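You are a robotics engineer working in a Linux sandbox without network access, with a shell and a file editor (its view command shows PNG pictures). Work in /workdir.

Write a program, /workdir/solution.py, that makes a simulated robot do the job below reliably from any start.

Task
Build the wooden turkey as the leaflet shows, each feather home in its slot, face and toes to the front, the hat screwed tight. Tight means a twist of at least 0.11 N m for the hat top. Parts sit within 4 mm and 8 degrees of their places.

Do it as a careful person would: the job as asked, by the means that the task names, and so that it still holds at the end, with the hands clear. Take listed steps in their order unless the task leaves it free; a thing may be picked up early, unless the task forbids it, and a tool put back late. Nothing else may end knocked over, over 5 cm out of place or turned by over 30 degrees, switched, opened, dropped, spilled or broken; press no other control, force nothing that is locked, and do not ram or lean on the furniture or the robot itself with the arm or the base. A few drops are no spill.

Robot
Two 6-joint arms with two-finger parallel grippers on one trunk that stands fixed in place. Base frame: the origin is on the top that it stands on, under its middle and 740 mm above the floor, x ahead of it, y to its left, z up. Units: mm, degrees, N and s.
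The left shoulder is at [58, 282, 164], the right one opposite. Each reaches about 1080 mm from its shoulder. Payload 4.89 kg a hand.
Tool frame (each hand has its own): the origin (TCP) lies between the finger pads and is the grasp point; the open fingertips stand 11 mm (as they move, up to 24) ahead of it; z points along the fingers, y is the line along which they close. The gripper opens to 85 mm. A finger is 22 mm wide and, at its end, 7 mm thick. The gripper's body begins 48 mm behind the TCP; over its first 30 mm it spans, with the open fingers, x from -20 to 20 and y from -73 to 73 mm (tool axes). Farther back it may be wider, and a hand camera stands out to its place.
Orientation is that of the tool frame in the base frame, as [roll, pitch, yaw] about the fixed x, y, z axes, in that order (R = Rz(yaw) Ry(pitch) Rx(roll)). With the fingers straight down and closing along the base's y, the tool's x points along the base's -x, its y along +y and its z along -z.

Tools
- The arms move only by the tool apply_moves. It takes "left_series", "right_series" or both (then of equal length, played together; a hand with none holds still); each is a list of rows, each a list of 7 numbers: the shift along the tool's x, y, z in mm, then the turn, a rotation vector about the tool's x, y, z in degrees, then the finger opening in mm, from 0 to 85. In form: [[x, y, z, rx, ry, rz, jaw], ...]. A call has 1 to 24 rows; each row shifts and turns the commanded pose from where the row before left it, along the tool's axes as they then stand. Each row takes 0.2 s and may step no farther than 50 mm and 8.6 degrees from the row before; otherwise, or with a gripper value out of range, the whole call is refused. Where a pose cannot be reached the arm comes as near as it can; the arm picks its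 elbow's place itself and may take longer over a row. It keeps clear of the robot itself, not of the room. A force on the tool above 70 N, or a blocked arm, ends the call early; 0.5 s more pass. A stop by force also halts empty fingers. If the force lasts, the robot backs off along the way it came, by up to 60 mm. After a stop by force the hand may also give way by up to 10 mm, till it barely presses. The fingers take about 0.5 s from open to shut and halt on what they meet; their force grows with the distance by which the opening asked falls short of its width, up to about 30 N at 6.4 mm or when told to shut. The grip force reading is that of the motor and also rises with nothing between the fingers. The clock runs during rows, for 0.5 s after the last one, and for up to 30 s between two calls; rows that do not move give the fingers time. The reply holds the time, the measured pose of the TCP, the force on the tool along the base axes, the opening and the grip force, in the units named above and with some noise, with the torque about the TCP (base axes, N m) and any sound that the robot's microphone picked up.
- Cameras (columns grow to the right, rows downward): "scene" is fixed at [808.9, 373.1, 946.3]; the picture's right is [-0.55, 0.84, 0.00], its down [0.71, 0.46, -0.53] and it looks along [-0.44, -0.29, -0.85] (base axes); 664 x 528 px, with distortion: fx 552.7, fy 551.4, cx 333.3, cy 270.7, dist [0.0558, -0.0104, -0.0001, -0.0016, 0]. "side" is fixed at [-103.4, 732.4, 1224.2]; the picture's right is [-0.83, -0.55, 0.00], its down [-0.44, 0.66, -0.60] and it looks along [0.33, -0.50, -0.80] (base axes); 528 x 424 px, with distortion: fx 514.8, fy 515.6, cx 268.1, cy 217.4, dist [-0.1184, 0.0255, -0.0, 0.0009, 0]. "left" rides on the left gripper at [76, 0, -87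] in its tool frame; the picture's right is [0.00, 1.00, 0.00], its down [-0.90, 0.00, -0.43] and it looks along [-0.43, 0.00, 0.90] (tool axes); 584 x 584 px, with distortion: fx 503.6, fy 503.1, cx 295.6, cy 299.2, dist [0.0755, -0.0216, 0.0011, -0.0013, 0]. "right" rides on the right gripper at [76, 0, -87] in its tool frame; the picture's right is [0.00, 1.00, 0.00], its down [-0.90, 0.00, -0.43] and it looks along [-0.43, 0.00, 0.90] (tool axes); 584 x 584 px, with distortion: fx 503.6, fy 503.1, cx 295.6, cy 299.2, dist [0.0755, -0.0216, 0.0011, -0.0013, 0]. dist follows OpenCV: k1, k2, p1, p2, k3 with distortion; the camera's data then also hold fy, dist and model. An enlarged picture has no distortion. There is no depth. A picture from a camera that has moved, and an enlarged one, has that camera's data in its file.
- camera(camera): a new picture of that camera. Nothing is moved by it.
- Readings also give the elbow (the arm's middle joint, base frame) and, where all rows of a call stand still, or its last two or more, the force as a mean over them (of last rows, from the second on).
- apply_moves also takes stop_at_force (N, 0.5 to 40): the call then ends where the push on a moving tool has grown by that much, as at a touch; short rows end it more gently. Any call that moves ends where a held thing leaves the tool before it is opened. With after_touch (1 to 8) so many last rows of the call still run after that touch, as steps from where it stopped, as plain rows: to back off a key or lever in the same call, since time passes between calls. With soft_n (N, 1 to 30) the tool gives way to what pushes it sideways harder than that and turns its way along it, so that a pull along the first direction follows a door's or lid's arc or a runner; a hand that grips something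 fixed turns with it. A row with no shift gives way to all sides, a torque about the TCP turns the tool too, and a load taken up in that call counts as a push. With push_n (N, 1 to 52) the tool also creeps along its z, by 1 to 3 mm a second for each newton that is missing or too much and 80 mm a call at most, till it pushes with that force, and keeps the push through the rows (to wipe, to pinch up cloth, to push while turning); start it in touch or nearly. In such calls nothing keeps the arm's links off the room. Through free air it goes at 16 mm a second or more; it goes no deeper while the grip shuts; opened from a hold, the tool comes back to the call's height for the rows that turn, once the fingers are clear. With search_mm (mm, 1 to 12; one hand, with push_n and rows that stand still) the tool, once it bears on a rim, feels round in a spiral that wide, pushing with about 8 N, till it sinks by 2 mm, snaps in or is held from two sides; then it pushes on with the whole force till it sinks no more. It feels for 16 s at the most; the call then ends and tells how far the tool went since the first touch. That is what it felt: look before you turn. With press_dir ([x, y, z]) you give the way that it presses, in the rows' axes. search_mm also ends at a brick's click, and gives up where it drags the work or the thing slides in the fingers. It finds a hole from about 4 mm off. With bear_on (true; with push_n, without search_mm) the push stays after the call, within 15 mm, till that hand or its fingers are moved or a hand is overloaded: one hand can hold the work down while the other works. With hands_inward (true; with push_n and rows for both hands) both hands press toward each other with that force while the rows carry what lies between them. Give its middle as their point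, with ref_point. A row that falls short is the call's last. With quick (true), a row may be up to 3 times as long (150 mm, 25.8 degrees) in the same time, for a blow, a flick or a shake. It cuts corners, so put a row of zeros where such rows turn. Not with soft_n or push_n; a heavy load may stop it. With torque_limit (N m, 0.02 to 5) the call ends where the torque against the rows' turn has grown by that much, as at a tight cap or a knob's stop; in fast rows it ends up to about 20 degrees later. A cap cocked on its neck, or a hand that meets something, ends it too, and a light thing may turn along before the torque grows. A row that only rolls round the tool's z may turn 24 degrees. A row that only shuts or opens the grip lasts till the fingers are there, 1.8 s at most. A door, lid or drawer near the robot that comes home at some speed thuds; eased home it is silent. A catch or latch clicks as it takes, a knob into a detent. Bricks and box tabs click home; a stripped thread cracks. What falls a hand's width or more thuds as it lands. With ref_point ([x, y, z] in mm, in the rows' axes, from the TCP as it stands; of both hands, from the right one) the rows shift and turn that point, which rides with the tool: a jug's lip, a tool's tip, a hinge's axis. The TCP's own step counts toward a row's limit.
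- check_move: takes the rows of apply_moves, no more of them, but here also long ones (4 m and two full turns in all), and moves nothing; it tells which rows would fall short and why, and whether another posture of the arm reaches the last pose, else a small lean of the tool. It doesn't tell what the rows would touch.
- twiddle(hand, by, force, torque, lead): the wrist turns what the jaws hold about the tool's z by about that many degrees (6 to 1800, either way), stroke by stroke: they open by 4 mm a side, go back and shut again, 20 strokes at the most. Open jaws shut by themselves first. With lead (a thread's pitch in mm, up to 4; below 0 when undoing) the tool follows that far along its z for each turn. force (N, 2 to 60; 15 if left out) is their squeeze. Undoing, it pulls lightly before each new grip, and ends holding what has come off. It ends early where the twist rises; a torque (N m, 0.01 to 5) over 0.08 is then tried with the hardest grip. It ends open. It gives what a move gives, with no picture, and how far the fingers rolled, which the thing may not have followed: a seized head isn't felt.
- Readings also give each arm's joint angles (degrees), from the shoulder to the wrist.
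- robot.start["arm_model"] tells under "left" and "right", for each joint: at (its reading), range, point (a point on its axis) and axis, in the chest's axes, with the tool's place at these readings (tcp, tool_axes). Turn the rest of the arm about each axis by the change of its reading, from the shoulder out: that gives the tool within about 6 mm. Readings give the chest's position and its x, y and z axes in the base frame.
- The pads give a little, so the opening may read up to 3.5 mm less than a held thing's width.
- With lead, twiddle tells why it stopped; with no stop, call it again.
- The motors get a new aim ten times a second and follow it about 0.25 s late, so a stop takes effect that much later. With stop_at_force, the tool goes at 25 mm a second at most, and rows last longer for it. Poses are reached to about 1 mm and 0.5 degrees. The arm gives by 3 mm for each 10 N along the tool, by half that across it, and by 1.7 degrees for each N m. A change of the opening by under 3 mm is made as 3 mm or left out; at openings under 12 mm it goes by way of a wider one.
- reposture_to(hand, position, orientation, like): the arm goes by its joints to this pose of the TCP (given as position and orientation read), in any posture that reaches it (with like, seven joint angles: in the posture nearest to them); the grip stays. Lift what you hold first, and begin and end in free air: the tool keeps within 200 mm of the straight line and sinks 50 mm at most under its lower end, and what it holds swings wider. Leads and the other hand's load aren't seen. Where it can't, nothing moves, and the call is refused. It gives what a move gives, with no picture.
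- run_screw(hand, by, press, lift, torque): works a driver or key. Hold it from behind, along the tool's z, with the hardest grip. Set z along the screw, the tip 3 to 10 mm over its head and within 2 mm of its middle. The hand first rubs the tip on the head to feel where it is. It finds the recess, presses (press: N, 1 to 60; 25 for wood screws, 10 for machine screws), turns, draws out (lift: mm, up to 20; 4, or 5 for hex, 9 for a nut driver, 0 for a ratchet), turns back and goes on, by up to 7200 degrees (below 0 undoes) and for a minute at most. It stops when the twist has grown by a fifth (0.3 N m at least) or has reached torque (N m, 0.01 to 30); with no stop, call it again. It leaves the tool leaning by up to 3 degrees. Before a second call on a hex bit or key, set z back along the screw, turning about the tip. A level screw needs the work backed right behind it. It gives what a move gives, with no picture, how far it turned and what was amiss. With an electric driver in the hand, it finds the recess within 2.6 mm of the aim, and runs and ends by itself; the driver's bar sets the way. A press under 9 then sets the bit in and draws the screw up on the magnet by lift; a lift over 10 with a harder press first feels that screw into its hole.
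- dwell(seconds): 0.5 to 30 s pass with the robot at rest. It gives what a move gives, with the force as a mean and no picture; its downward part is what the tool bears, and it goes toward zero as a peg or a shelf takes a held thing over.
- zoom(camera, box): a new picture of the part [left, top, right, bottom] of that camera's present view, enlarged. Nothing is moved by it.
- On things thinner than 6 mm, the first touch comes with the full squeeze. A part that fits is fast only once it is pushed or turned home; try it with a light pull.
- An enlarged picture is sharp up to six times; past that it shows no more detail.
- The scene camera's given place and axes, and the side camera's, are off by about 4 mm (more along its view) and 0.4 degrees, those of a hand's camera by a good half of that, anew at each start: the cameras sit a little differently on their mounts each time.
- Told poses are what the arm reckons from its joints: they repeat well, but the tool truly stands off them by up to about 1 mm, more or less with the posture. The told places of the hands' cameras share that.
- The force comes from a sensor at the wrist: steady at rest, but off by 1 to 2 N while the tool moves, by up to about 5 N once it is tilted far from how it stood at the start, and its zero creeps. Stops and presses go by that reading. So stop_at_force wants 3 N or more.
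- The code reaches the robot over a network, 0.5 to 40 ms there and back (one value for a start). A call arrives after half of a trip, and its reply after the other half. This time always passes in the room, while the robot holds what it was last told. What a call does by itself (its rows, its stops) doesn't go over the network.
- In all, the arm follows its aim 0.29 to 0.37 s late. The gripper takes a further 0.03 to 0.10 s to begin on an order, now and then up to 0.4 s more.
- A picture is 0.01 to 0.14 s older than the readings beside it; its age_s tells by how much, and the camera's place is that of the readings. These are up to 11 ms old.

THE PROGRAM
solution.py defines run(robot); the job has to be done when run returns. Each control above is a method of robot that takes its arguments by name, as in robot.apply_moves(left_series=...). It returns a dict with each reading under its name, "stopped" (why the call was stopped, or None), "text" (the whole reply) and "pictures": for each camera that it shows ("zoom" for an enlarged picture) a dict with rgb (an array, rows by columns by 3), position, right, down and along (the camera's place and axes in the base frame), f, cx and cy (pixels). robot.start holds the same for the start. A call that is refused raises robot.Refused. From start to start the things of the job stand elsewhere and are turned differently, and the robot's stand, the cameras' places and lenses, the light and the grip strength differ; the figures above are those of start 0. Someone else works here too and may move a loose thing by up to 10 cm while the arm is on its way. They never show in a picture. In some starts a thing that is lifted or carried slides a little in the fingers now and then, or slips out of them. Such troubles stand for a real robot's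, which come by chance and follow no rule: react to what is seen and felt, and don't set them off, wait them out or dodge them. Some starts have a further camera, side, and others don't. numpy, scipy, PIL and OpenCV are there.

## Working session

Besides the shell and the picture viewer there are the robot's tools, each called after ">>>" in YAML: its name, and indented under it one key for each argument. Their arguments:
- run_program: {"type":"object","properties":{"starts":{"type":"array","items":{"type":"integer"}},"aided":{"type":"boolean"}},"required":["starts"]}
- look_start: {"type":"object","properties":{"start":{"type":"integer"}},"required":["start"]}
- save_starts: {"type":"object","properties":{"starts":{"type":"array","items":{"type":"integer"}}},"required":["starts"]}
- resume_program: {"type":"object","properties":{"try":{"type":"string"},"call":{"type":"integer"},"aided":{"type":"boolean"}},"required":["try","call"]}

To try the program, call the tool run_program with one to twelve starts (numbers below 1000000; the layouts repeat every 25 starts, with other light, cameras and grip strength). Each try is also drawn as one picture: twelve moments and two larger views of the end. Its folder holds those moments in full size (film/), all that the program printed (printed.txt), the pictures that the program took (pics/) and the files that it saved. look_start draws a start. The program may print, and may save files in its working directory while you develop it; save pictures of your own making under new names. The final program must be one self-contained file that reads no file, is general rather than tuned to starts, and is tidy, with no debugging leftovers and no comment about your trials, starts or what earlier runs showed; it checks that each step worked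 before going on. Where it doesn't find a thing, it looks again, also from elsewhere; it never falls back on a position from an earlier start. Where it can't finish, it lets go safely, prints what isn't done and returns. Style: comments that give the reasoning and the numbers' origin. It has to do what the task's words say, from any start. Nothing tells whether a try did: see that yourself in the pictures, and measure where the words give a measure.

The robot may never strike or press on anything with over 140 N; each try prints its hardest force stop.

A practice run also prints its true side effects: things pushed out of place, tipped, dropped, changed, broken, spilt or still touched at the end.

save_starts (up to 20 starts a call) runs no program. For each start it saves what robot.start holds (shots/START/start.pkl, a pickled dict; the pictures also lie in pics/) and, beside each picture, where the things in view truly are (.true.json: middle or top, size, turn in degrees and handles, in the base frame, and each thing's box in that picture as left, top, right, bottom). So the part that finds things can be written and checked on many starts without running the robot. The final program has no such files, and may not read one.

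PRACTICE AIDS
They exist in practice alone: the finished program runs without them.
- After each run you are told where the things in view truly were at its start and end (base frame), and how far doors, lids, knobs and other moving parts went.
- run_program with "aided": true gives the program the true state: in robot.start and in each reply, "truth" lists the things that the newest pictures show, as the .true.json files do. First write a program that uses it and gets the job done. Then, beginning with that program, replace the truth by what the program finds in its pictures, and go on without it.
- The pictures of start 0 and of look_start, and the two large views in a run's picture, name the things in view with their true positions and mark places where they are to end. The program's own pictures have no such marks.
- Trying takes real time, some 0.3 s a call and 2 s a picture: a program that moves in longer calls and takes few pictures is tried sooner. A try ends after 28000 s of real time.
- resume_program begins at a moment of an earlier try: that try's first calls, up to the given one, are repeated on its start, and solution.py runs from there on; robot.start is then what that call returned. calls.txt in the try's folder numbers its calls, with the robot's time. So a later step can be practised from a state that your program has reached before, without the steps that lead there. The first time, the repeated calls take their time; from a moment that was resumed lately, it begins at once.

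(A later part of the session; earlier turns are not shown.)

View /workdir/v/a.png

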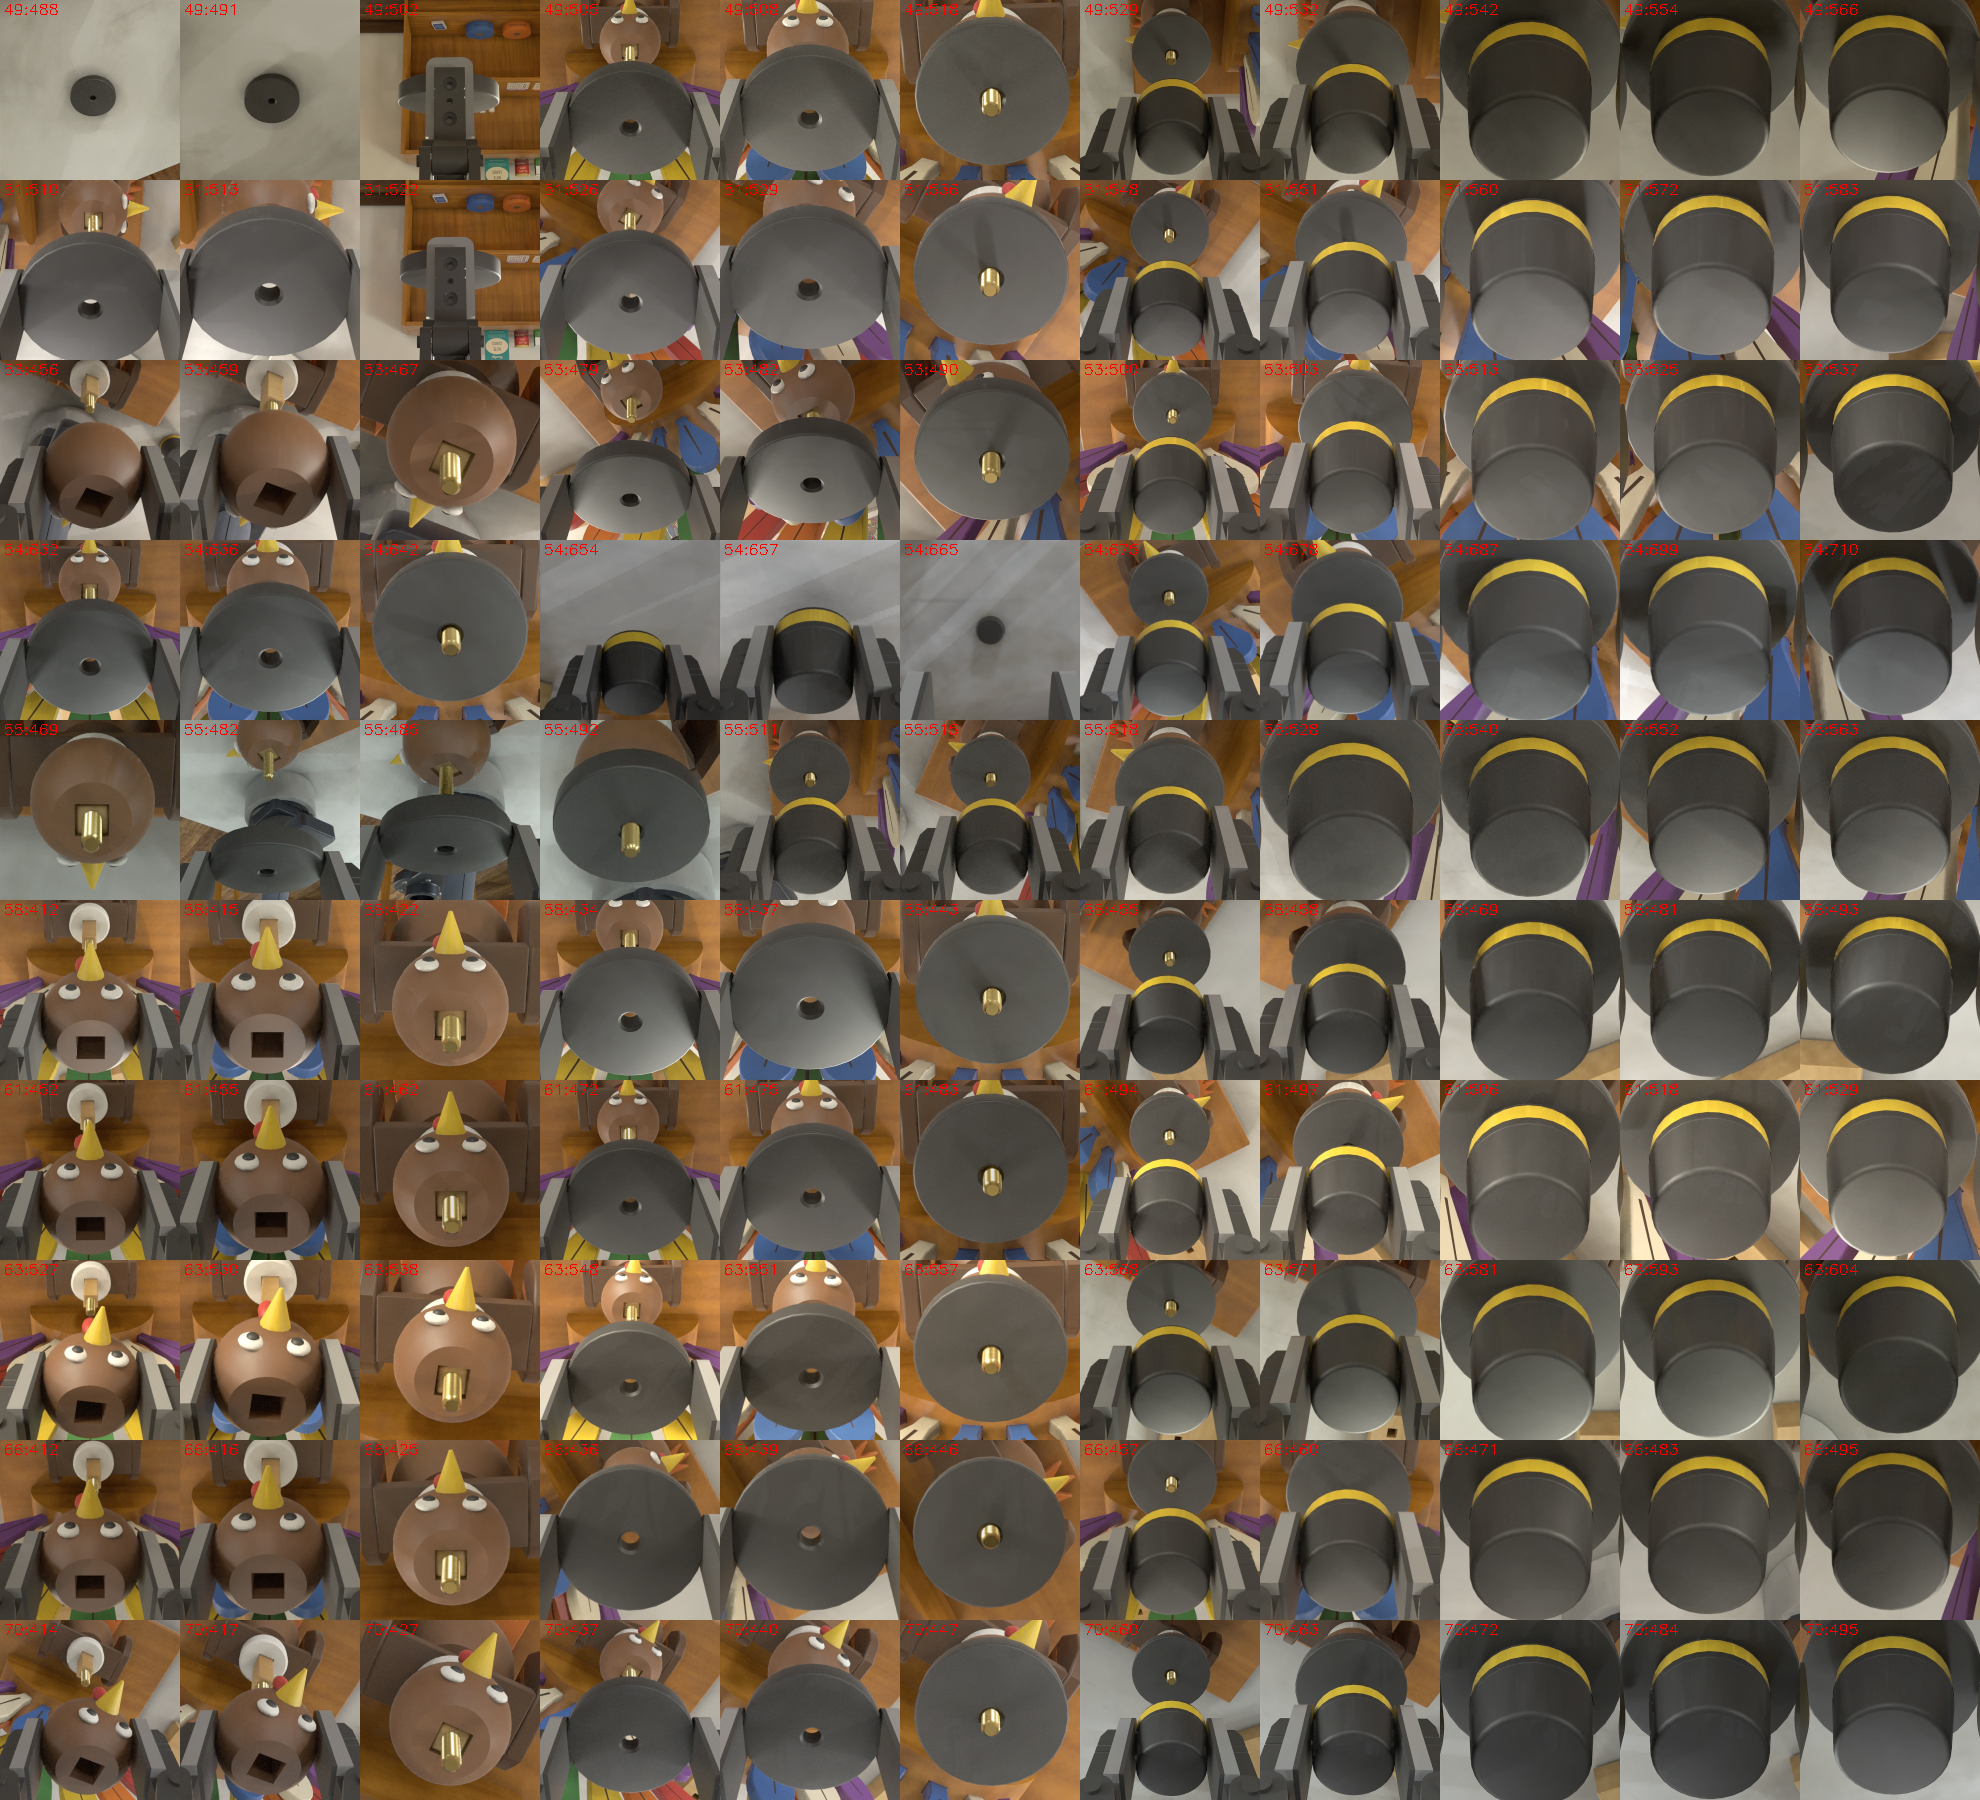

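```bash
cd /workdir && cat src/j_plan.py
```

```text
# ---------------------------------------------------------------- choosing grips

HOVER = 100.0  # from this far above its grip, a thing is in the middle of the hand's picture
LET_GO = 6  # by this much the fingers open to let go of a thing in its seat
STAND_OFF = 50.0  # from this far, the camera sees a seat past the thing that is to go there
POOR = 3.0  # a grip that costs this much leaves the thing's pose in doubt, and is a last resort
SHORT_GRIP = 0.5  # the cost of a grip on only the last 12 mm of a feather
ASTRIDE = 15  # with this opening the fingertips pass the post on both sides
ROOMY = 10.0  # a way with this much slack stays free whatever a later, closer look shows


@dataclass(eq=False)
class Grip:
    tool: np.ndarray  # the tool's pose in the thing's frame
    point: tuple  # of the thing, between the pads
    width: float
    cost: float


def grips_at(point, width, past, yaws, cost=0.0, tilts=range(-180, 180, 15)):
    """Grips from the top, turned by yaws and then tilted about the line along which the fingers close.

    The fingertips reach past the point by so many mm."""
    return [Grip(shift(*point) @ turn(z=yaw) @ turn(y=tilt) @ DOWN @ shift(z=past - finger_reach(width)),
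                 point, width, cost + (tilt / 42) ** 2) for yaw in yaws for tilt in tilts]


@lru_cache(None)
def grips_of(kind):
    if kind in FEATHERS:
        width, _, top = kind.shape.high
        # With the short grip, the gripper's knuckles stay above the row of feathers behind.
        # A grip by the edges leaves more ways for the wrist, but does not set the faces straight.
        return (grips_at((0, 0, top - 14), 8, 14, (0, 180))
                + grips_at((0, 0, top - 6), 8, 6, (0, 180), SHORT_GRIP, (0,))
                + grips_at((0, 0, QUILL + 0.71 * (top - QUILL)), 2 * width, 6, (90, 270), POOR)
                + grips_at((0, 0, QUILL - 12), 10, 4, (90, 270), 2 * POOR, (-90, 90)))
    all_round = range(0, 360, 30)
    return {
        # By the post the stand can be dragged but hardly turned; it serves once feathers are in the hub.
        STAND: grips_at((0, 45, 75), 64, 12, (0, 180)) + grips_at((0, POST_Y, 50), 10, 10, (90, 270), POOR),
        # Held by heel and inner toes, the feet cannot tip when they meet the post; held by their sides, they can.
        FEET: grips_at((0, -12, 6), 56.5, 5, (0, 180)) + grips_at((0, -7, 6), 55, 5, (90, 270), POOR),
        BODY: grips_at((0, 0, 28), 58, 10, all_round),
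        # Wings that have fallen against something may offer no more than the rim of one plate.
        WINGS: grips_at((0, 0, 44), 28, 7, (0, 180)) + grips_at((0, 0, 38), 78, 10, (90, 270), 2.0)
        + [grip for x, y in product((-35, 35), (-12, 12)) for grip in grips_at((x, y, 18), 8, 6, (90, 270), POOR)],
        COLLAR: grips_at((0, 0, 9), 32, 7, all_round),
        # The fingers keep away from the beak and the eyes as far as they can.
        HEAD: grips_at((0, 0, 18), 42, 8, (65, 90, 115, 245, 270, 295))
        + grips_at((0, 0, 18), 42, 8, (45, 135, 225, 315), POOR) + grips_at((0, -6, 17), 54, 8, (0, 180), 2 * POOR),
        BRIM: grips_at((0, 0, 5), 52, 3.5, all_round),
        HAT: grips_at((0, 0, 8), 32, 4, all_round)}[kind]


def lifted(tool, width, floor=0.8):
    """The tool's pose, raised so that the pads stay above the floor."""
    return shift(z=max(floor - apply(tool, np.vstack(pad_solids(width)))[:, 2].min(), 0)) @ tool


def grips_on(thing):
    """The grips that come from above and close sideways, lifted as far as the table asks."""
    pose, grips = thing.pose, []
    fallen_flat = thing.fallen and np.min(thing.kind.shape.high - thing.kind.shape.low) <= 10
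    for grip in grips_of(thing.kind):
        # A grip from the thing's top side has to clear the table also when the thing is set upright.
        tool = pose @ (lifted(grip.tool, grip.width) if grip.tool[2, 2] < -0.15 else grip.tool)
        if abs(tool[2, 1]) < 0.7 and tool[2, 2] < -0.45:
            cost = grip.cost + (math.degrees(math.acos(min(-tool[2, 2], 1))) / 42) ** 2 + (tool[2, 1] / 0.4) ** 2
            grips.append(replace(grip, tool=inv(pose) @ lifted(tool, grip.width), cost=cost))
            if fallen_flat:  # it may lie on another one; then the fingertips reach only just past its middle
                floor = max(apply(pose, grip.point)[2] - 2, 0.8)
                grips.append(replace(grip, tool=inv(pose) @ lifted(tool, grip.width, floor), cost=cost + 1))
    return grips


@dataclass(eq=False)
class Seat:
    """A place for a thing, which goes in by sinking along the z of pose."""
    kind: Kind
    carrier: Thing  # None stands for the table
    pose: np.ndarray  # of the thing when it is home, in the carrier's frame
    rims: tuple = (0.0,)  # how far out of home it may catch on its way in, the farthest first
    spare: float = 0.0  # how far out of home it may be let go
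    name: str = None  # only the turkey's seats have one

    @property
    def entry(self):
        return self.rims[0]

    @property
    def screwed(self):
        return self.name is not None and self.kind is HAT

    def turns(self):
        """The ways in which the thing fits this seat."""
        return [replace(self, pose=self.pose @ turn(z=yaw)) for yaw in range(0, 360, max(self.kind.period, 30))]

    def at(self, height):
        return self.carrier.pose @ self.pose @ shift(z=height) if self.carrier else shift(z=height) @ self.pose

    @property
    def out(self):
        return (self.at(1) - self.at(0))[:3, 3]

    def height_of(self, pose):
        return (pose - self.at(0))[:3, 3] @ self.out


def turkey(stand):
    """The leaflet's steps in their order; each is a list of seats."""
    steps = []
    for rack, row in ((LONG_RACK, BACK_ROW), (SHORT_RACK, FRONT_ROW)):
        kinds = FAN[rack]
        angles = 18 * (np.arange(len(kinds)) - (len(kinds) - 1) / 2)
        # From the outside in, so that the camera has room on the inner side.
        steps.append([Seat(kinds[index], stand, slot_pose(row, angles[index]) @ shift(z=-SLOT_DEPTH), (SLOT_DEPTH,),
                           name=f"{kinds[index].name} in slot {index + 1}")
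                      for index in np.argsort(-abs(angles), kind="stable")])
    height = BASE_TOP
    for kind, hole, rise in ((FEET, 0, 10), (BODY, 0, 56), (WINGS, 40, 8), (COLLAR, 0, 14), (HEAD, 0, 36),
                             (BRIM, 0, 8), (HAT, 0, 0)):
        rims = tuple(top - height for top in (STUD_TOP, SHOULDER_TOP) if top > height)
        # The gripper's palm cannot follow far down the post. A part may slide the rest of its way
        # once the post is 12 mm up its hole.
        spare = 0.0 if kind is HAT else rims[-1] - 12
        steps.append([Seat(kind, stand, shift(0, POST_Y, height - hole), rims, spare, kind.name)])
        height += rise
    return steps


@dataclass(eq=False)
class Plan:
    arm: Arm
    thing: Thing
    grip: Grip
    seat: Seat
    cost: float
    opening: int = OPEN  # on the way to the grip


def postures_for(hand, poses):
    postures = [inverse(hand, pose) for pose in poses]
    return None if any(posture is None for posture in postures) else np.array(postures)


def strain(postures):
    """A cost for postures near the joints' ends, where a small correction may not be possible."""
    return np.sum(np.maximum(0, 1 - np.minimum(postures - JOINT_LOW, JOINT_HIGH - postures).min(0) / 12) ** 2) * 4


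def miss_cost(arm, tool):
    """A pose at which the hand has failed costs more, and after three failures it is given up."""
    failures = sum(max(gap(miss, tool)) < 12 for miss in arm.misses)
    return POOR / 2 * failures if failures < 3 else math.inf


def way_to_grip(thing, grip):
    """Tool poses from the grip out to where the hand hovers."""
    tool = thing.pose @ grip.tool
    return [shift(*height * thing.out) @ tool for height in np.linspace(0, HOVER, 11)]


def heights_to(seat):
    """How far out of its home a thing is on its way there: finely where it may be let go."""
    top = seat.entry + STAND_OFF
    return np.r_[np.arange(top, seat.spare + 3, -8), np.linspace(seat.spare, 0, 1 + math.ceil(seat.spare / 4))]


def postures_at(hand, seat, tool):
    """The postures in and before a seat, with the tool so in the thing's frame; None if there are none."""
    poses = [seat.at(height) @ tool for height in (seat.spare, seat.entry + STAND_OFF)]
    sight = unit(apply(inv(poses[1]) @ seat.at(seat.entry), np.zeros(3)) - CAMERA_AT) @ turn(y=-CAMERA_LEAN)[:3, 2]
    seen = seat.carrier is None or sight > math.cos(math.radians(36))  # about the picture's edge
    postures = postures_for(hand, poses) if poses[0][2, 2] < -0.15 and seen else None
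    # For screwing, the tool has to stand upright, and the wrist needs room for strokes of 130 degrees.
    if postures is not None and seat.screwed and (poses[0][2, 2] > -0.998 or abs(postures[0, 5]) > 70):
        return None
    return postures


def slide_cost(slide):
    """A slide within 45 mm and 25 degrees, which leaves the stand about where it was, comes before all others."""
    shares = math.hypot(*slide[:2]) / 45, abs(slide[2]) / 25
    return max(*shares, 1), sum(shares)


class Planner:
    """Finds out which arm can take a thing to a seat, and how.

    Costs are blurred by up to whim, so that a new try need not repeat one that went wrong."""

    def __init__(self, scene, arms, whim=0.0):
        self.scene, self.arms = scene, arms
        self.luck = lru_cache(None)(lambda *key: whim * scene.dice.random())
        self.room = lru_cache(None)(lambda hand, *but: Room(hand, scene.obstacles(but)))
        self.parked = {}
        for hand in HANDS:
            free = self.room(hand).slack(PARKED, gripper_lumps(OPEN, 12)) > 5
            self.parked[hand] = robot_balls(hand, np.array(PARKED)[free])[0]

    def slack(self, room, poses, *openings, lumps=NO_LUMPS):
        """The slack at each pose of a way, with the other arm parked where it hinders least."""
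        postures = [inverse(room.hand, pose) for pose in poses]
        postures = np.array(list(takewhile(lambda posture: posture is not None, postures)))
        slack = np.full(len(poses), -np.inf)
        if len(postures):
            balls = robot_balls(room.hand, postures[[0, -1]])[0].reshape(-1, 4)
            apart = ball_gap(balls, self.parked[other(room.hand)]).max(initial=-1) - SELF_MARGIN
            lumps = np.vstack([lumps, *(gripper_lumps(opening, 4) for opening in openings)])
            slack[:len(postures)] = np.minimum(room.slack(postures, lumps), apart)
        return slack

    def opening_for(self, hand, thing, grip):
        """The opening with which the fingers get to the grip, and their slack; None if none does."""
        poses = way_to_grip(thing, grip)
        openings = (min(round(grip.width + extra), OPEN) for extra in (20, 12, 7))
        opening = next((opening for opening in openings if all(
            self.slack(self.room(hand), some, opening).min() >= AT_WORK for some in (poses[:1], poses))), None)
        if opening is None or not self.comes_alone(hand, thing, grip):
            return None
        return opening, self.slack(self.room(hand, thing), poses[1:4], opening).min()

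    def comes_alone(self, hand, thing, grip):
        """Whether the fingers pinch nothing else, and nothing is caught as they lift the thing."""
        poses, room = way_to_grip(thing, grip), self.room(hand, thing, thing.carrier)
        if self.slack(room, poses, lumps=pinch_lumps(round(grip.width))).min() < (0 if thing.fallen else AT_WORK):
            return False
        load = apply(inv(grip.tool), shape_lumps(thing.kind.shape))
        return thing.fallen or thing.kind is STAND or self.slack(room, poses[1:], lumps=load).min() >= AT_WORK

    def release_height(self, hand, thing, tool, width, seat, least=AT_WORK):
        """How near home the gripper can bring the thing, and its slack so far; None if not near enough."""
        heights, room = heights_to(seat), self.room(hand, thing, *self.scene.riders(thing))
        openings = round(width), min(round(width + LET_GO), OPEN)
        poses = [seat.at(height) @ tool for height in heights]
        last = np.argmax(heights <= seat.spare)
        if self.slack(room, poses[last:last + 1], *openings)[0] < least:
            return None
        slack = np.minimum.accumulate(self.slack(room, poses, *openings))
        return (heights[max(np.sum(slack >= AT_WORK) - 1, last)], slack[last]) if slack[last] >= least else None

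    def best(self, things, seats, worst=math.inf):
        """The cheapest plan that takes one of the things to one of the seats, with a grip under the worst cost."""
        plans = []
        for thing in things:
            for grip, arm in product(grips_on(thing), self.arms):
                cost = grip.cost + miss_cost(arm, thing.pose @ grip.tool)
                pick = postures_for(arm.hand, way_to_grip(thing, grip)[::10]) if cost < worst else None
                if pick is None:
                    continue
                cost += self.luck(arm) + self.luck(grip) + strain(pick) + travel(pick[1] - arm.joints) / 2000
                for seat in seats:
                    place = postures_at(arm.hand, seat, grip.tool)
                    if place is not None:
                        onward = strain(place) + travel(place[1] - pick[1]) / 2000
                        plans.append(Plan(arm, thing, grip, seat, cost + onward))
        good, openings = [], {}
        for plan in sorted(plans, key=lambda plan: plan.cost):
            if len(good) > 7 or any(plan.cost > earlier.cost for earlier in good):
                break
            hand, grip = plan.arm.hand, plan.grip
            if (hand, grip) not in openings:
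                openings[hand, grip] = self.opening_for(hand, plan.thing, grip)
            opening = openings[hand, grip]
            release = opening and self.release_height(hand, plan.thing, grip.tool, grip.width, plan.seat)
            if release:
                plan.opening = opening[0]
                plan.cost += min(release[0] / 20, 1) + 2 / opening[1] + 1 / release[1]
                good.append(plan)
        return min(good, key=lambda plan: plan.cost, default=None)

    def seat_for_load(self, arm, seats):
        """The nearest of the seats that the thing in the hand can go to as it is held, or None."""
        tool, options = inv(arm.load.local), []
        for seat in seats:
            place = postures_at(arm.hand, seat, tool)
            if place is not None:
                options.append((strain(place) + travel(place[1] - arm.joints) / 2000 + self.luck(seat), seat))
        for _, seat in sorted(options, key=lambda option: option[0]):
            if self.release_height(arm.hand, arm.load, tool, arm.load_width, seat, least=0.0):
                return seat
        return None

    def stops_for(self, thing):
        """Places at which a thing can wait upright, each with its turns: free rack holes, or spots on the table."""
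        if thing.kind not in FEATHERS:
            return self.spots_for(thing, np.eye(4))
        holes = [Seat(thing.kind, rack, shift(*place, RACK_FLOOR), (RACK_TOP - RACK_FLOOR,))
                 for rack in self.scene.racks if not rack.missing for place in RACK_PLACES[rack.kind]]
        return [hole.turns() for hole in holes if all(
            gap(hole.pose, rider.local)[0] > 15 for rider in self.scene.riders(hole.carrier) if rider is not thing)]

    def spots_for(self, thing, rest):
        """Free spots on the table for a thing that lies so, each with its turns."""
        spots = table_grid(self.scene.region + [[90], [-90]], 35, 10).reshape(-1, 3)
        room, centred = self.scene.room_at(spots, [thing]), shift(*-apply(rest, thing.kind.shape.middle)[:2]) @ rest
        # Best is a roomy spot that both arms reach well.
        merit = np.minimum(room, 110) - np.linalg.norm(spots[:, :2] - (380, 0), axis=1) / 8
        stops = []
        while len(stops) < 6 and np.any(room > thing.kind.shape.radius + 25):
            spot = spots[np.argmax(np.where(room > thing.kind.shape.radius + 25, merit, -np.inf))]
            room[np.linalg.norm(spots - spot, axis=1) < 130] = 0
            stops.append([Seat(thing.kind, None, on_table(*spot[:2], yaw) @ centred) for yaw in range(0, 360, 45)])
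        return stops

    def by_way_of(self, thing, stops, seats, worst=math.inf):
        """A plan that takes a thing to a stop from which it can be taken on to one of the seats, or None."""
        for stop in filter(lambda stop: self.best([thing], stop), stops):
            useful = [seat for seat in stop if self.best([Thing(thing.kind, seat.pose, seat.carrier)], seats, worst)]
            plan = self.best([thing], useful)
            if plan:
                return plan
        return None

    def ways_out_of_corner(self, thing):
        """Plans, or None, that set a fallen thing upright; else lay it so that the next grip can; else anyhow."""
        upright = self.stops_for(thing)
        yield from (self.best([thing], stop) for stop in upright)
        lying = [stop for rest in thing.kind.rests[1:] for stop in self.spots_for(thing, rest)[:2]]
        self.scene.dice.shuffle(lying)
        yield self.by_way_of(thing, lying, [seat for stop in upright[:3] for seat in stop])
        yield from (self.best([thing], stop) for stop in lying)

    def press_on(self, thing):
        """A plan that sets two fingertips on a part, one on each side of the post; or None."""
        grips = grips_at((0, 0, thing.kind.shape.high[2]), ASTRIDE, 0, range(0, 360, 90), tilts=(0, -40, 40))
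        for grip, arm in sorted(product(grips, self.arms), key=lambda pair: pair[0].cost + self.luck(*pair)):
            if self.slack(self.room(arm.hand, thing), way_to_grip(thing, grip), ASTRIDE).min() >= AT_WORK:
                return Plan(arm, thing, grip, None, grip.cost, ASTRIDE)
        return None

    def drag_out(self, thing):
        """A plan that draws a thing into the open under the shut fingertips; or None."""
        def room_after(step):
            points = np.vstack([thing.corners + step + height * Z for height in (0, HOVER / 2, HOVER)])
            outside = np.abs(points[:, :2] - np.clip(points[:, :2], *self.scene.region)).max()
            return self.scene.room_at(points, [thing]).min() - outside

        steps = [apply(turn(z=heading), 50 * X) for heading in range(0, 360, 20)]
        steps = [step for step in steps if min(room_after(step / 4), room_after(step / 2)) > room_after(0) - 1]
        points = apply(thing.pose, np.array(list({grip.point for grip in grips_of(thing.kind)}), float))
        thickness = np.min(thing.kind.shape.high - thing.kind.shape.low)
        points[:, 2] = np.minimum(points[:, 2] + thickness, thing.corners[:, 2].max())
        # A tilted fingertip touches with its lower corner, some 9 mm from its middle.
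        grips = [replace(grip, tool=inv(thing.pose) @ grip.tool @ shift(9 * np.clip(2 * grip.tool[2, 0], -1, 1)),
                         cost=grip.cost + np.linalg.norm(point - thing.middle) / 30)
                 for point in points for grip in grips_at(point, 0, 0, range(0, 360, 45), tilts=range(-60, 61, 30))]
        costs = {(grip, arm): grip.cost + self.luck(grip, arm) + miss_cost(arm, thing.pose @ grip.tool)
                 for grip, arm in product(grips, self.arms)}
        for step in sorted(steps, key=lambda step: 10 * self.scene.dice.random() - room_after(step))[:4]:
            for grip, arm in sorted(costs, key=costs.get):
                way = way_to_grip(thing, grip)
                way = way[::3] + [shift(*share * step) @ pose for share in (0.5, 1) for pose in way[::5]]
                if self.slack(self.room(arm.hand, thing), way, 0).min() >= AT_WORK:
                    return Plan(arm, thing, grip, Seat(thing.kind, None, shift(*step) @ thing.pose), grip.cost, 0)
        return None

    def ease_of(self, pose):
        """The slack, up to ROOMY, that the arms have with the stand at this pose.

        The shoulders have to swing past the long feathers, which must not hang over the waiting parts
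        either; and in their slots the short feathers leave no choice of grip."""
        back_row, front_row = turkey(Thing(STAND, pose))[:2]
        fan = np.vstack([apply(seat.at(0), LONG_SHAPE.corners[0]) for seat in back_row])
        ease = min(ball_gap(with_radii(fan, 5), SHOULDER_SWEEP), ROOMY)
        for thing in self.scene.known():
            if thing.carrier is self.scene.racks[1] or thing in self.scene.parts.values():
                away, own = (np.linalg.norm((points - thing.middle)[:, :2], axis=1) for points in (fan, thing.corners))
                ease = min(ease, away.min() - own.max() - 4)
        gone = [self.scene.stand, *self.scene.riders(self.scene.stand), *self.scene.riders(self.scene.racks[0])]
        for seat in front_row:
            if ease < AT_WORK or any(thing.built == seat.name for thing in gone):
                continue
            ways = [[seat.at(height) @ grip.tool for height in np.linspace(0, seat.entry + STAND_OFF + ROOMY, 4)]
                    for grip in grips_of(seat.kind) if grip.cost == SHORT_GRIP]
            ease = min(ease, max(self.slack(self.room(hand, *gone), way, 14).min() for hand in HANDS for way in ways))
        return ease

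    def slide_for_room(self):
        """A plan that slides the stand the least way that gives the arms room; None if it had best stay."""
        stand, scene = self.scene.stand, self.scene
        best, least = None, max(self.ease_of(stand.pose) + 3, AT_WORK)
        rim = np.vstack([beads(a, b, 0, 12)[:, :3] for a, b in pairwise(STAND_RIM)])
        steps = np.arange(-90, 91, 15)
        for x, y, yaw in sorted(product(steps, steps, range(-48, 49, 12)), key=slide_cost):
            if least > ROOMY:
                break
            way = np.array([shift(share * x, share * y) @ stand.pose @ turn(z=share * yaw) for share in (0.3, 0.6, 1)])
            points = placed(way, rim).reshape(-1, 3)
            off_table = np.any(points[:, :2] != np.clip(points[:, :2], *scene.region))
            if off_table or scene.room_at(points, [stand, *scene.riders(stand)]).min() < 8:
                continue
            ease = self.ease_of(way[-1])
            plan = self.best([stand], [Seat(STAND, None, way[-1])]) if ease >= min(least, ROOMY) else None
            if plan:
                best, least = plan, ease + 3
        return best
```

```bash
cd /workdir && grep -n -i "trial\|start [0-9]\|earlier run\|debug\|TODO\|practice\|was seen\|turned out\|tried" solution.py; cat src/d_things.py
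```

```text
951:    def tried(start):
968:                fits.append(tried(start))
970:    # An outline often fits nearly as well when it is turned by quarters, so these are tried too.
974:        fits += [tried(middle @ turn(z=yaw) @ inv(middle) @ best.pose) for yaw in range(0, kind.period, 90)]
1234:        self.tries = 0  # how often it has tried to put in its load
1350:        # The pads' long edges fit at any depth, so several are tried.


# ---------------------------------------------------------------- the kit
# All sizes were measured in enlarged pictures of the parts.

BASE_TOP, HUB_RADIUS, POST_Y, SHOULDER_TOP, STUD_TOP = 20.0, 70.0, -43.0, 142.0, 163.0
BACK_ROW, FRONT_ROW = 63.0, 27.0
QUILL, SLOT_DEPTH = 31.0, 22.0
RACK_TOP, RACK_FLOOR = 25.0, 7.0
HOLE = 10.8  # the square holes; the post is 10 mm wide
WATTLE = np.array([3.7, -21.5, 7.0])  # its middle, in the head's frame
STAND_RIM = [(x, y, BASE_TOP / 2) for x, y in ((-110, -90), (110, -90), (110, 90), (-110, 90), (-110, -90))]


def slot_pose(row, angle):
    """A slot's mouth in the stand's frame (x across, y to the back); its z points out of it."""
    return shift(0, row, BASE_TOP) @ turn(y=angle) @ shift(z=HUB_RADIUS)


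def stand_shape():
    base = np.vstack([block((-110, 110), (-90, 90), (1.5, BASE_TOP - 1.5)),
                      block((-108.5, 108.5), (-88.5, 88.5), (0, BASE_TOP))])
    arc = [slot_pose(0, angle)[[0, 2], 3] for angle in range(-90, 91, 5)]
    post = block((-5, 5), (POST_Y - 5, POST_Y + 5), (BASE_TOP, SHOULDER_TOP))
    stud = lathed([(2.9, SHOULDER_TOP), (2.9, STUD_TOP - 1), (1.9, STUD_TOP)], 12) + [0, POST_Y, 0]
    slots = [opening(slot_pose(row, angle) @ shift(z=-0.1), 10.4, 8.4)
             for row, last in ((BACK_ROW, 54), (FRONT_ROW, 45)) for angle in range(-last, last + 1, 18)]
    return Shape([base, slab(arc, 1, (13, 77)), post, stud], slots, pitch=3.0)


def feather_shape(length, width):
    """Its origin is the quill's tip, z runs up the feather and y through it."""
    blade = [(5 + (width / 2 - 5) * wide if wide > 0 else 2, QUILL + (length - QUILL) * up)
             for up, wide in ((0.16, 0.32), (0.4, 0.71), (0.55, 0.91), (0.71, 1), (0.81, 0.96),
                              (0.9, 0.68), (0.97, 0.27), (1, 0))]
    quill = [(3.5, 0), (5, 1.5), (5, QUILL)]
    return Shape([slab(mirrored(half), 1, (-4, 4)) for half in (blade + quill[2:], quill)])


def rack_shape(length, places):
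    holes = [opening(shift(x, y, RACK_TOP), 11, 9) for x, y in places]
    return Shape([block((-length / 2, length / 2), (-52, 52), (0, RACK_TOP))], holes, pitch=3.0)


def square_holes(height, under=0.0):
    return [opening(shift(z=height), HOLE, HOLE), opening(shift(z=under) @ turn(x=180), HOLE, HOLE)]


# The parts for the post have their origin on the hole's axis in their lowest face, and
# their front toward -y, as they sit on the stand.

def feet_shape():
    pieces = [mirrored([(20, 16), (27, -12), (27.3, -16)])]
    for side in (-1, 1):
        pieces += [[(side * x, y) for x, y in piece] for piece in (
            [(12, -16), (27.3, -16), (28.3, -28), (10.5, -29)], [(23, -28), (28.3, -28), (28.8, -36.5)],
            [(16, -28.7), (23, -28.3), (20, -42.5)], [(10.5, -29), (16, -28.7), (9.2, -39.5)])]
    return Shape([slab(piece, 2, (0, 10)) for piece in pieces], square_holes(10), pitch=1.5)


def wings_shape():
    outline = mirrored([(14, 48), (24, 36), (27, 20), (20, 0)])
    plates = [slab(outline, 0, (side * 31, side * 39)) for side in (-1, 1)]
    return Shape([block((-31, 31), (-14, 14), (40, 48))] + plates, square_holes(48, 40))


def head_shape():
    beak = apply(shift(0, -18, 17) @ turn(x=90), lathed([(5.7, 0), (0.6, 15)], 8))
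    eyes = [apply(shift(side * 7.7, -18, 26) @ turn(x=90), lathed([(4.4, -0.5), (4.4, 1.5), (2.5, 3.3)], 8))
            for side in (-1, 1)]
    wattle = lathed([(1, -6), (2.5, -3.5), (3, 0), (2.5, 3.5), (1, 6)], 8) + WATTLE
    return Shape([lathed(barrel(21, 12, 36)), beak, wattle] + eyes, square_holes(36), pitch=1.5)


def on_card(spots):
    """Points of a card's print (to the right of its middle, up from its foot); it leans by 30."""
    return np.array([(up / 2, -right, 2 + 0.866 * up) for right, up in spots])


def card_shape(width, height):
    face = on_card([(right, up) for right in (-width / 2, width / 2) for up in (0, height)])
    return Shape([np.vstack([face, face + [2, 0, -1]])], pitch=6.0)


# Colours are logarithms relative to the grey table top: brightness, red over green and green
# over blue. They are means over many pictures, in which the table stands for white.
COLOURS = {
    "oak": (-0.68, 0.40, 0.54), "pine": (-0.50, 0.23, 0.37), "brown": (-0.79, 0.29, 0.20),
    "dark brown": (-0.90, 0.18, 0.11), "black": (-1.08, 0.01, -0.02), "white": (0.08, 0.03, 0.03),
    "table": (0, 0, 0), "hole": (-1.2, 0.03, 0.05), "beak": (-0.45, 0.16, 0.62), "feet": (-0.54, 0.65, 0.65),
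    "paper": (0.12, 0.02, 0.03), "printed oak": (-1.0, 0.37, 0.31), "printed pine": (-0.25, 0.19, 0.22),
    "red": (-0.65, 0.90, 0.08), "orange": (-0.41, 0.62, 0.58), "yellow": (-0.30, 0.20, 1.03),
    "green": (-0.62, -0.42, 0.48), "purple": (-0.55, 0.35, -0.53), "cream": (0.08, 0.05, 0.12),
    "blue": (-0.57, -0.28, -0.47)}


@dataclass(eq=False)
class Kind:
    """What a thing looks like."""
    name: str
    shape: Shape
    patches: list  # (colour, points that show it); the first one leads the search
    blob: tuple  # radii of a disc that this colour fills and of a ring that it leaves free
    period: int = 360  # it looks the same again after this turn about its z
    bulk: Shape = None  # the room that it takes, where that differs from its shape
    falls: tuple = (np.eye(4),)  # the turns in which it may come to lie on the table
    tells: tuple = ()  # further patches, which tell its ends apart once it has fallen

    @property
    def rests(self):
        corners = np.vstack(self.shape.corners)
        return [shift(z=-apply(fall, corners)[:, 2].min()) @ fall for fall in self.falls]

    @property
    def colour(self):
        return self.patches[0][0]


def plain_kind(name, shape, colour, blob, period=360, extra=()):
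    return Kind(name, shape, [(colour, shape.inner_points())] + list(extra), blob, period)


def card_kind(name, width, height, patches, blob):
    shape = card_shape(width, height)
    margin = [(side * (width / 2 - 5), up) for side in (-1, 1) for up in range(15, height, 30)]
    foot = block((0, 0.62 * height), (-width / 2, width / 2), (0, 3))  # under its struts
    return Kind(name, shape, [(colour, on_card(spots)) for colour, spots in patches + [("paper", margin)]],
                blob, bulk=Shape([np.vstack([shape.corners[0], foot])], pitch=50.0))


LONG_PLACES = [(x, -32) for x in (-84, -28, 28, 84)] + [(x, 32) for x in (-56, 0, 56)]
SHORT_PLACES = [(x, -32) for x in (-60, -12, 36)] + [(x, 32) for x in (-36, 12, 60)]
LONG_SHAPE, SHORT_SHAPE = feather_shape(135, 36), feather_shape(88, 28)

STAND = plain_kind("stand", stand_shape(), "oak", (75, 150))
LONG_RACK = plain_kind("long rack", rack_shape(212, LONG_PLACES), "pine", (50, 120))
SHORT_RACK = plain_kind("short rack", rack_shape(164, SHORT_PLACES), "pine", (50, 100), 180)
LEAFLET = card_kind("leaflet", 420, 305, [
    ("printed oak", [(right, up) for right in (126, 138, 172, 182) for up in (23, 35, 46)]),
    ("printed oak", [(-180, 203), (-150, 197), (-125, 207), (-140, 228), (20, 26), (60, 20), (80, 30)]),
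    ("printed pine", [(-185, 105), (-120, 110), (-130, 122), (-90, 105), (20, 105)])], (16, 50))
COLOUR_CARD = card_kind("colour card", 300, 225, [
    ("oak", [(-45, 18), (45, 18), (0, 15), (0, 35), (0, 62), (-30, 48), (30, 48)]),
    ("red", [(-110, 98), (110, 98), (-97, 88), (97, 88)]), ("green", [(0, 145), (0, 165)]),
    ("yellow", [(-44, 152), (44, 152)]), ("blue", [(-15, 115), (15, 115)])], (20, 75))

FEET = plain_kind("feet", feet_shape(), "feet", (20, 42))
BODY = plain_kind("body", Shape([lathed(barrel(29, 18, 56))], square_holes(56)), "brown", (23, 40), 90)
WINGS = plain_kind("wings", wings_shape(), "dark brown", (22, 55), 180)
COLLAR = Kind("collar", Shape([lathed([(14.4, 0), (16, 2), (16, 12), (14.4, 14)])], square_holes(14), 1.5),
              [("hole", ring(2, 14, 4)), ("white", ring(11, 14, 12))], (4, 11), 90)
HEAD = plain_kind("head", head_shape(), "brown", (16, 31),
                  extra=[("beak", np.array([(0, -24, 17), (0, -27, 17)]))])
BRIM = plain_kind("brim", Shape([lathed([(26, 0), (26, 8)])], [(ring(4.3, 8, 12), Z), (ring(4.3, 0, 12), -Z)]),
                  "black", (22, 33), 1)
HAT = Kind("hat", Shape([lathed([(16, 0), (16, 9.7), (13.6, 26.8), (12.6, 27.8)])], pitch=1.5),
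           [("black", lathed([(9, 16), (9, 24), (3, 22)], 8))], (11, 25), 1)
ON_SIDE, ON_HEAD = turn(x=90), turn(x=180)
BODY.falls += (ON_SIDE,)
COLLAR.falls += (ON_SIDE,)
WINGS.falls += ON_HEAD, turn(y=90), turn(x=101), turn(x=130)  # the last two: on the plates' rims
HEAD.falls += ON_HEAD, *(ON_SIDE @ turn(z=roll) for roll in range(50, 311, 37))  # it rolls till its beak touches
HEAD.tells += (("red", WATTLE + np.outer([-3, 0], Z)),)
HAT.falls += ON_HEAD, turn(x=98)  # the last: on its cone
RACK_PLACES = {LONG_RACK: LONG_PLACES, SHORT_RACK: SHORT_PLACES}


def fan(size, shape, colours):
    # A feather has some 3 mm of play at its top, so the gripper may brush it.
    core = Shape([solid * [0.85, 0.1, 0.965] for solid in shape.corners], pitch=50.0)
    kinds = {colour: Kind(f"{size} {colour} feather", shape, [(colour, shape.inner_points())], (11, 42), 180,
                          core, (np.eye(4), ON_SIDE)) for colour in colours}
    return [kinds[colour] for colour in colours]


# Each rack's feathers from one end of their row to the other, as the colour card shows them.
FAN = {LONG_RACK: fan("long", LONG_SHAPE, ("red", "orange", "yellow", "green", "yellow", "orange", "red")),
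       SHORT_RACK: fan("short", SHORT_SHAPE, ("purple", "cream", "blue", "blue", "cream", "purple"))}
FEATHERS = FAN[LONG_RACK] + FAN[SHORT_RACK]
```

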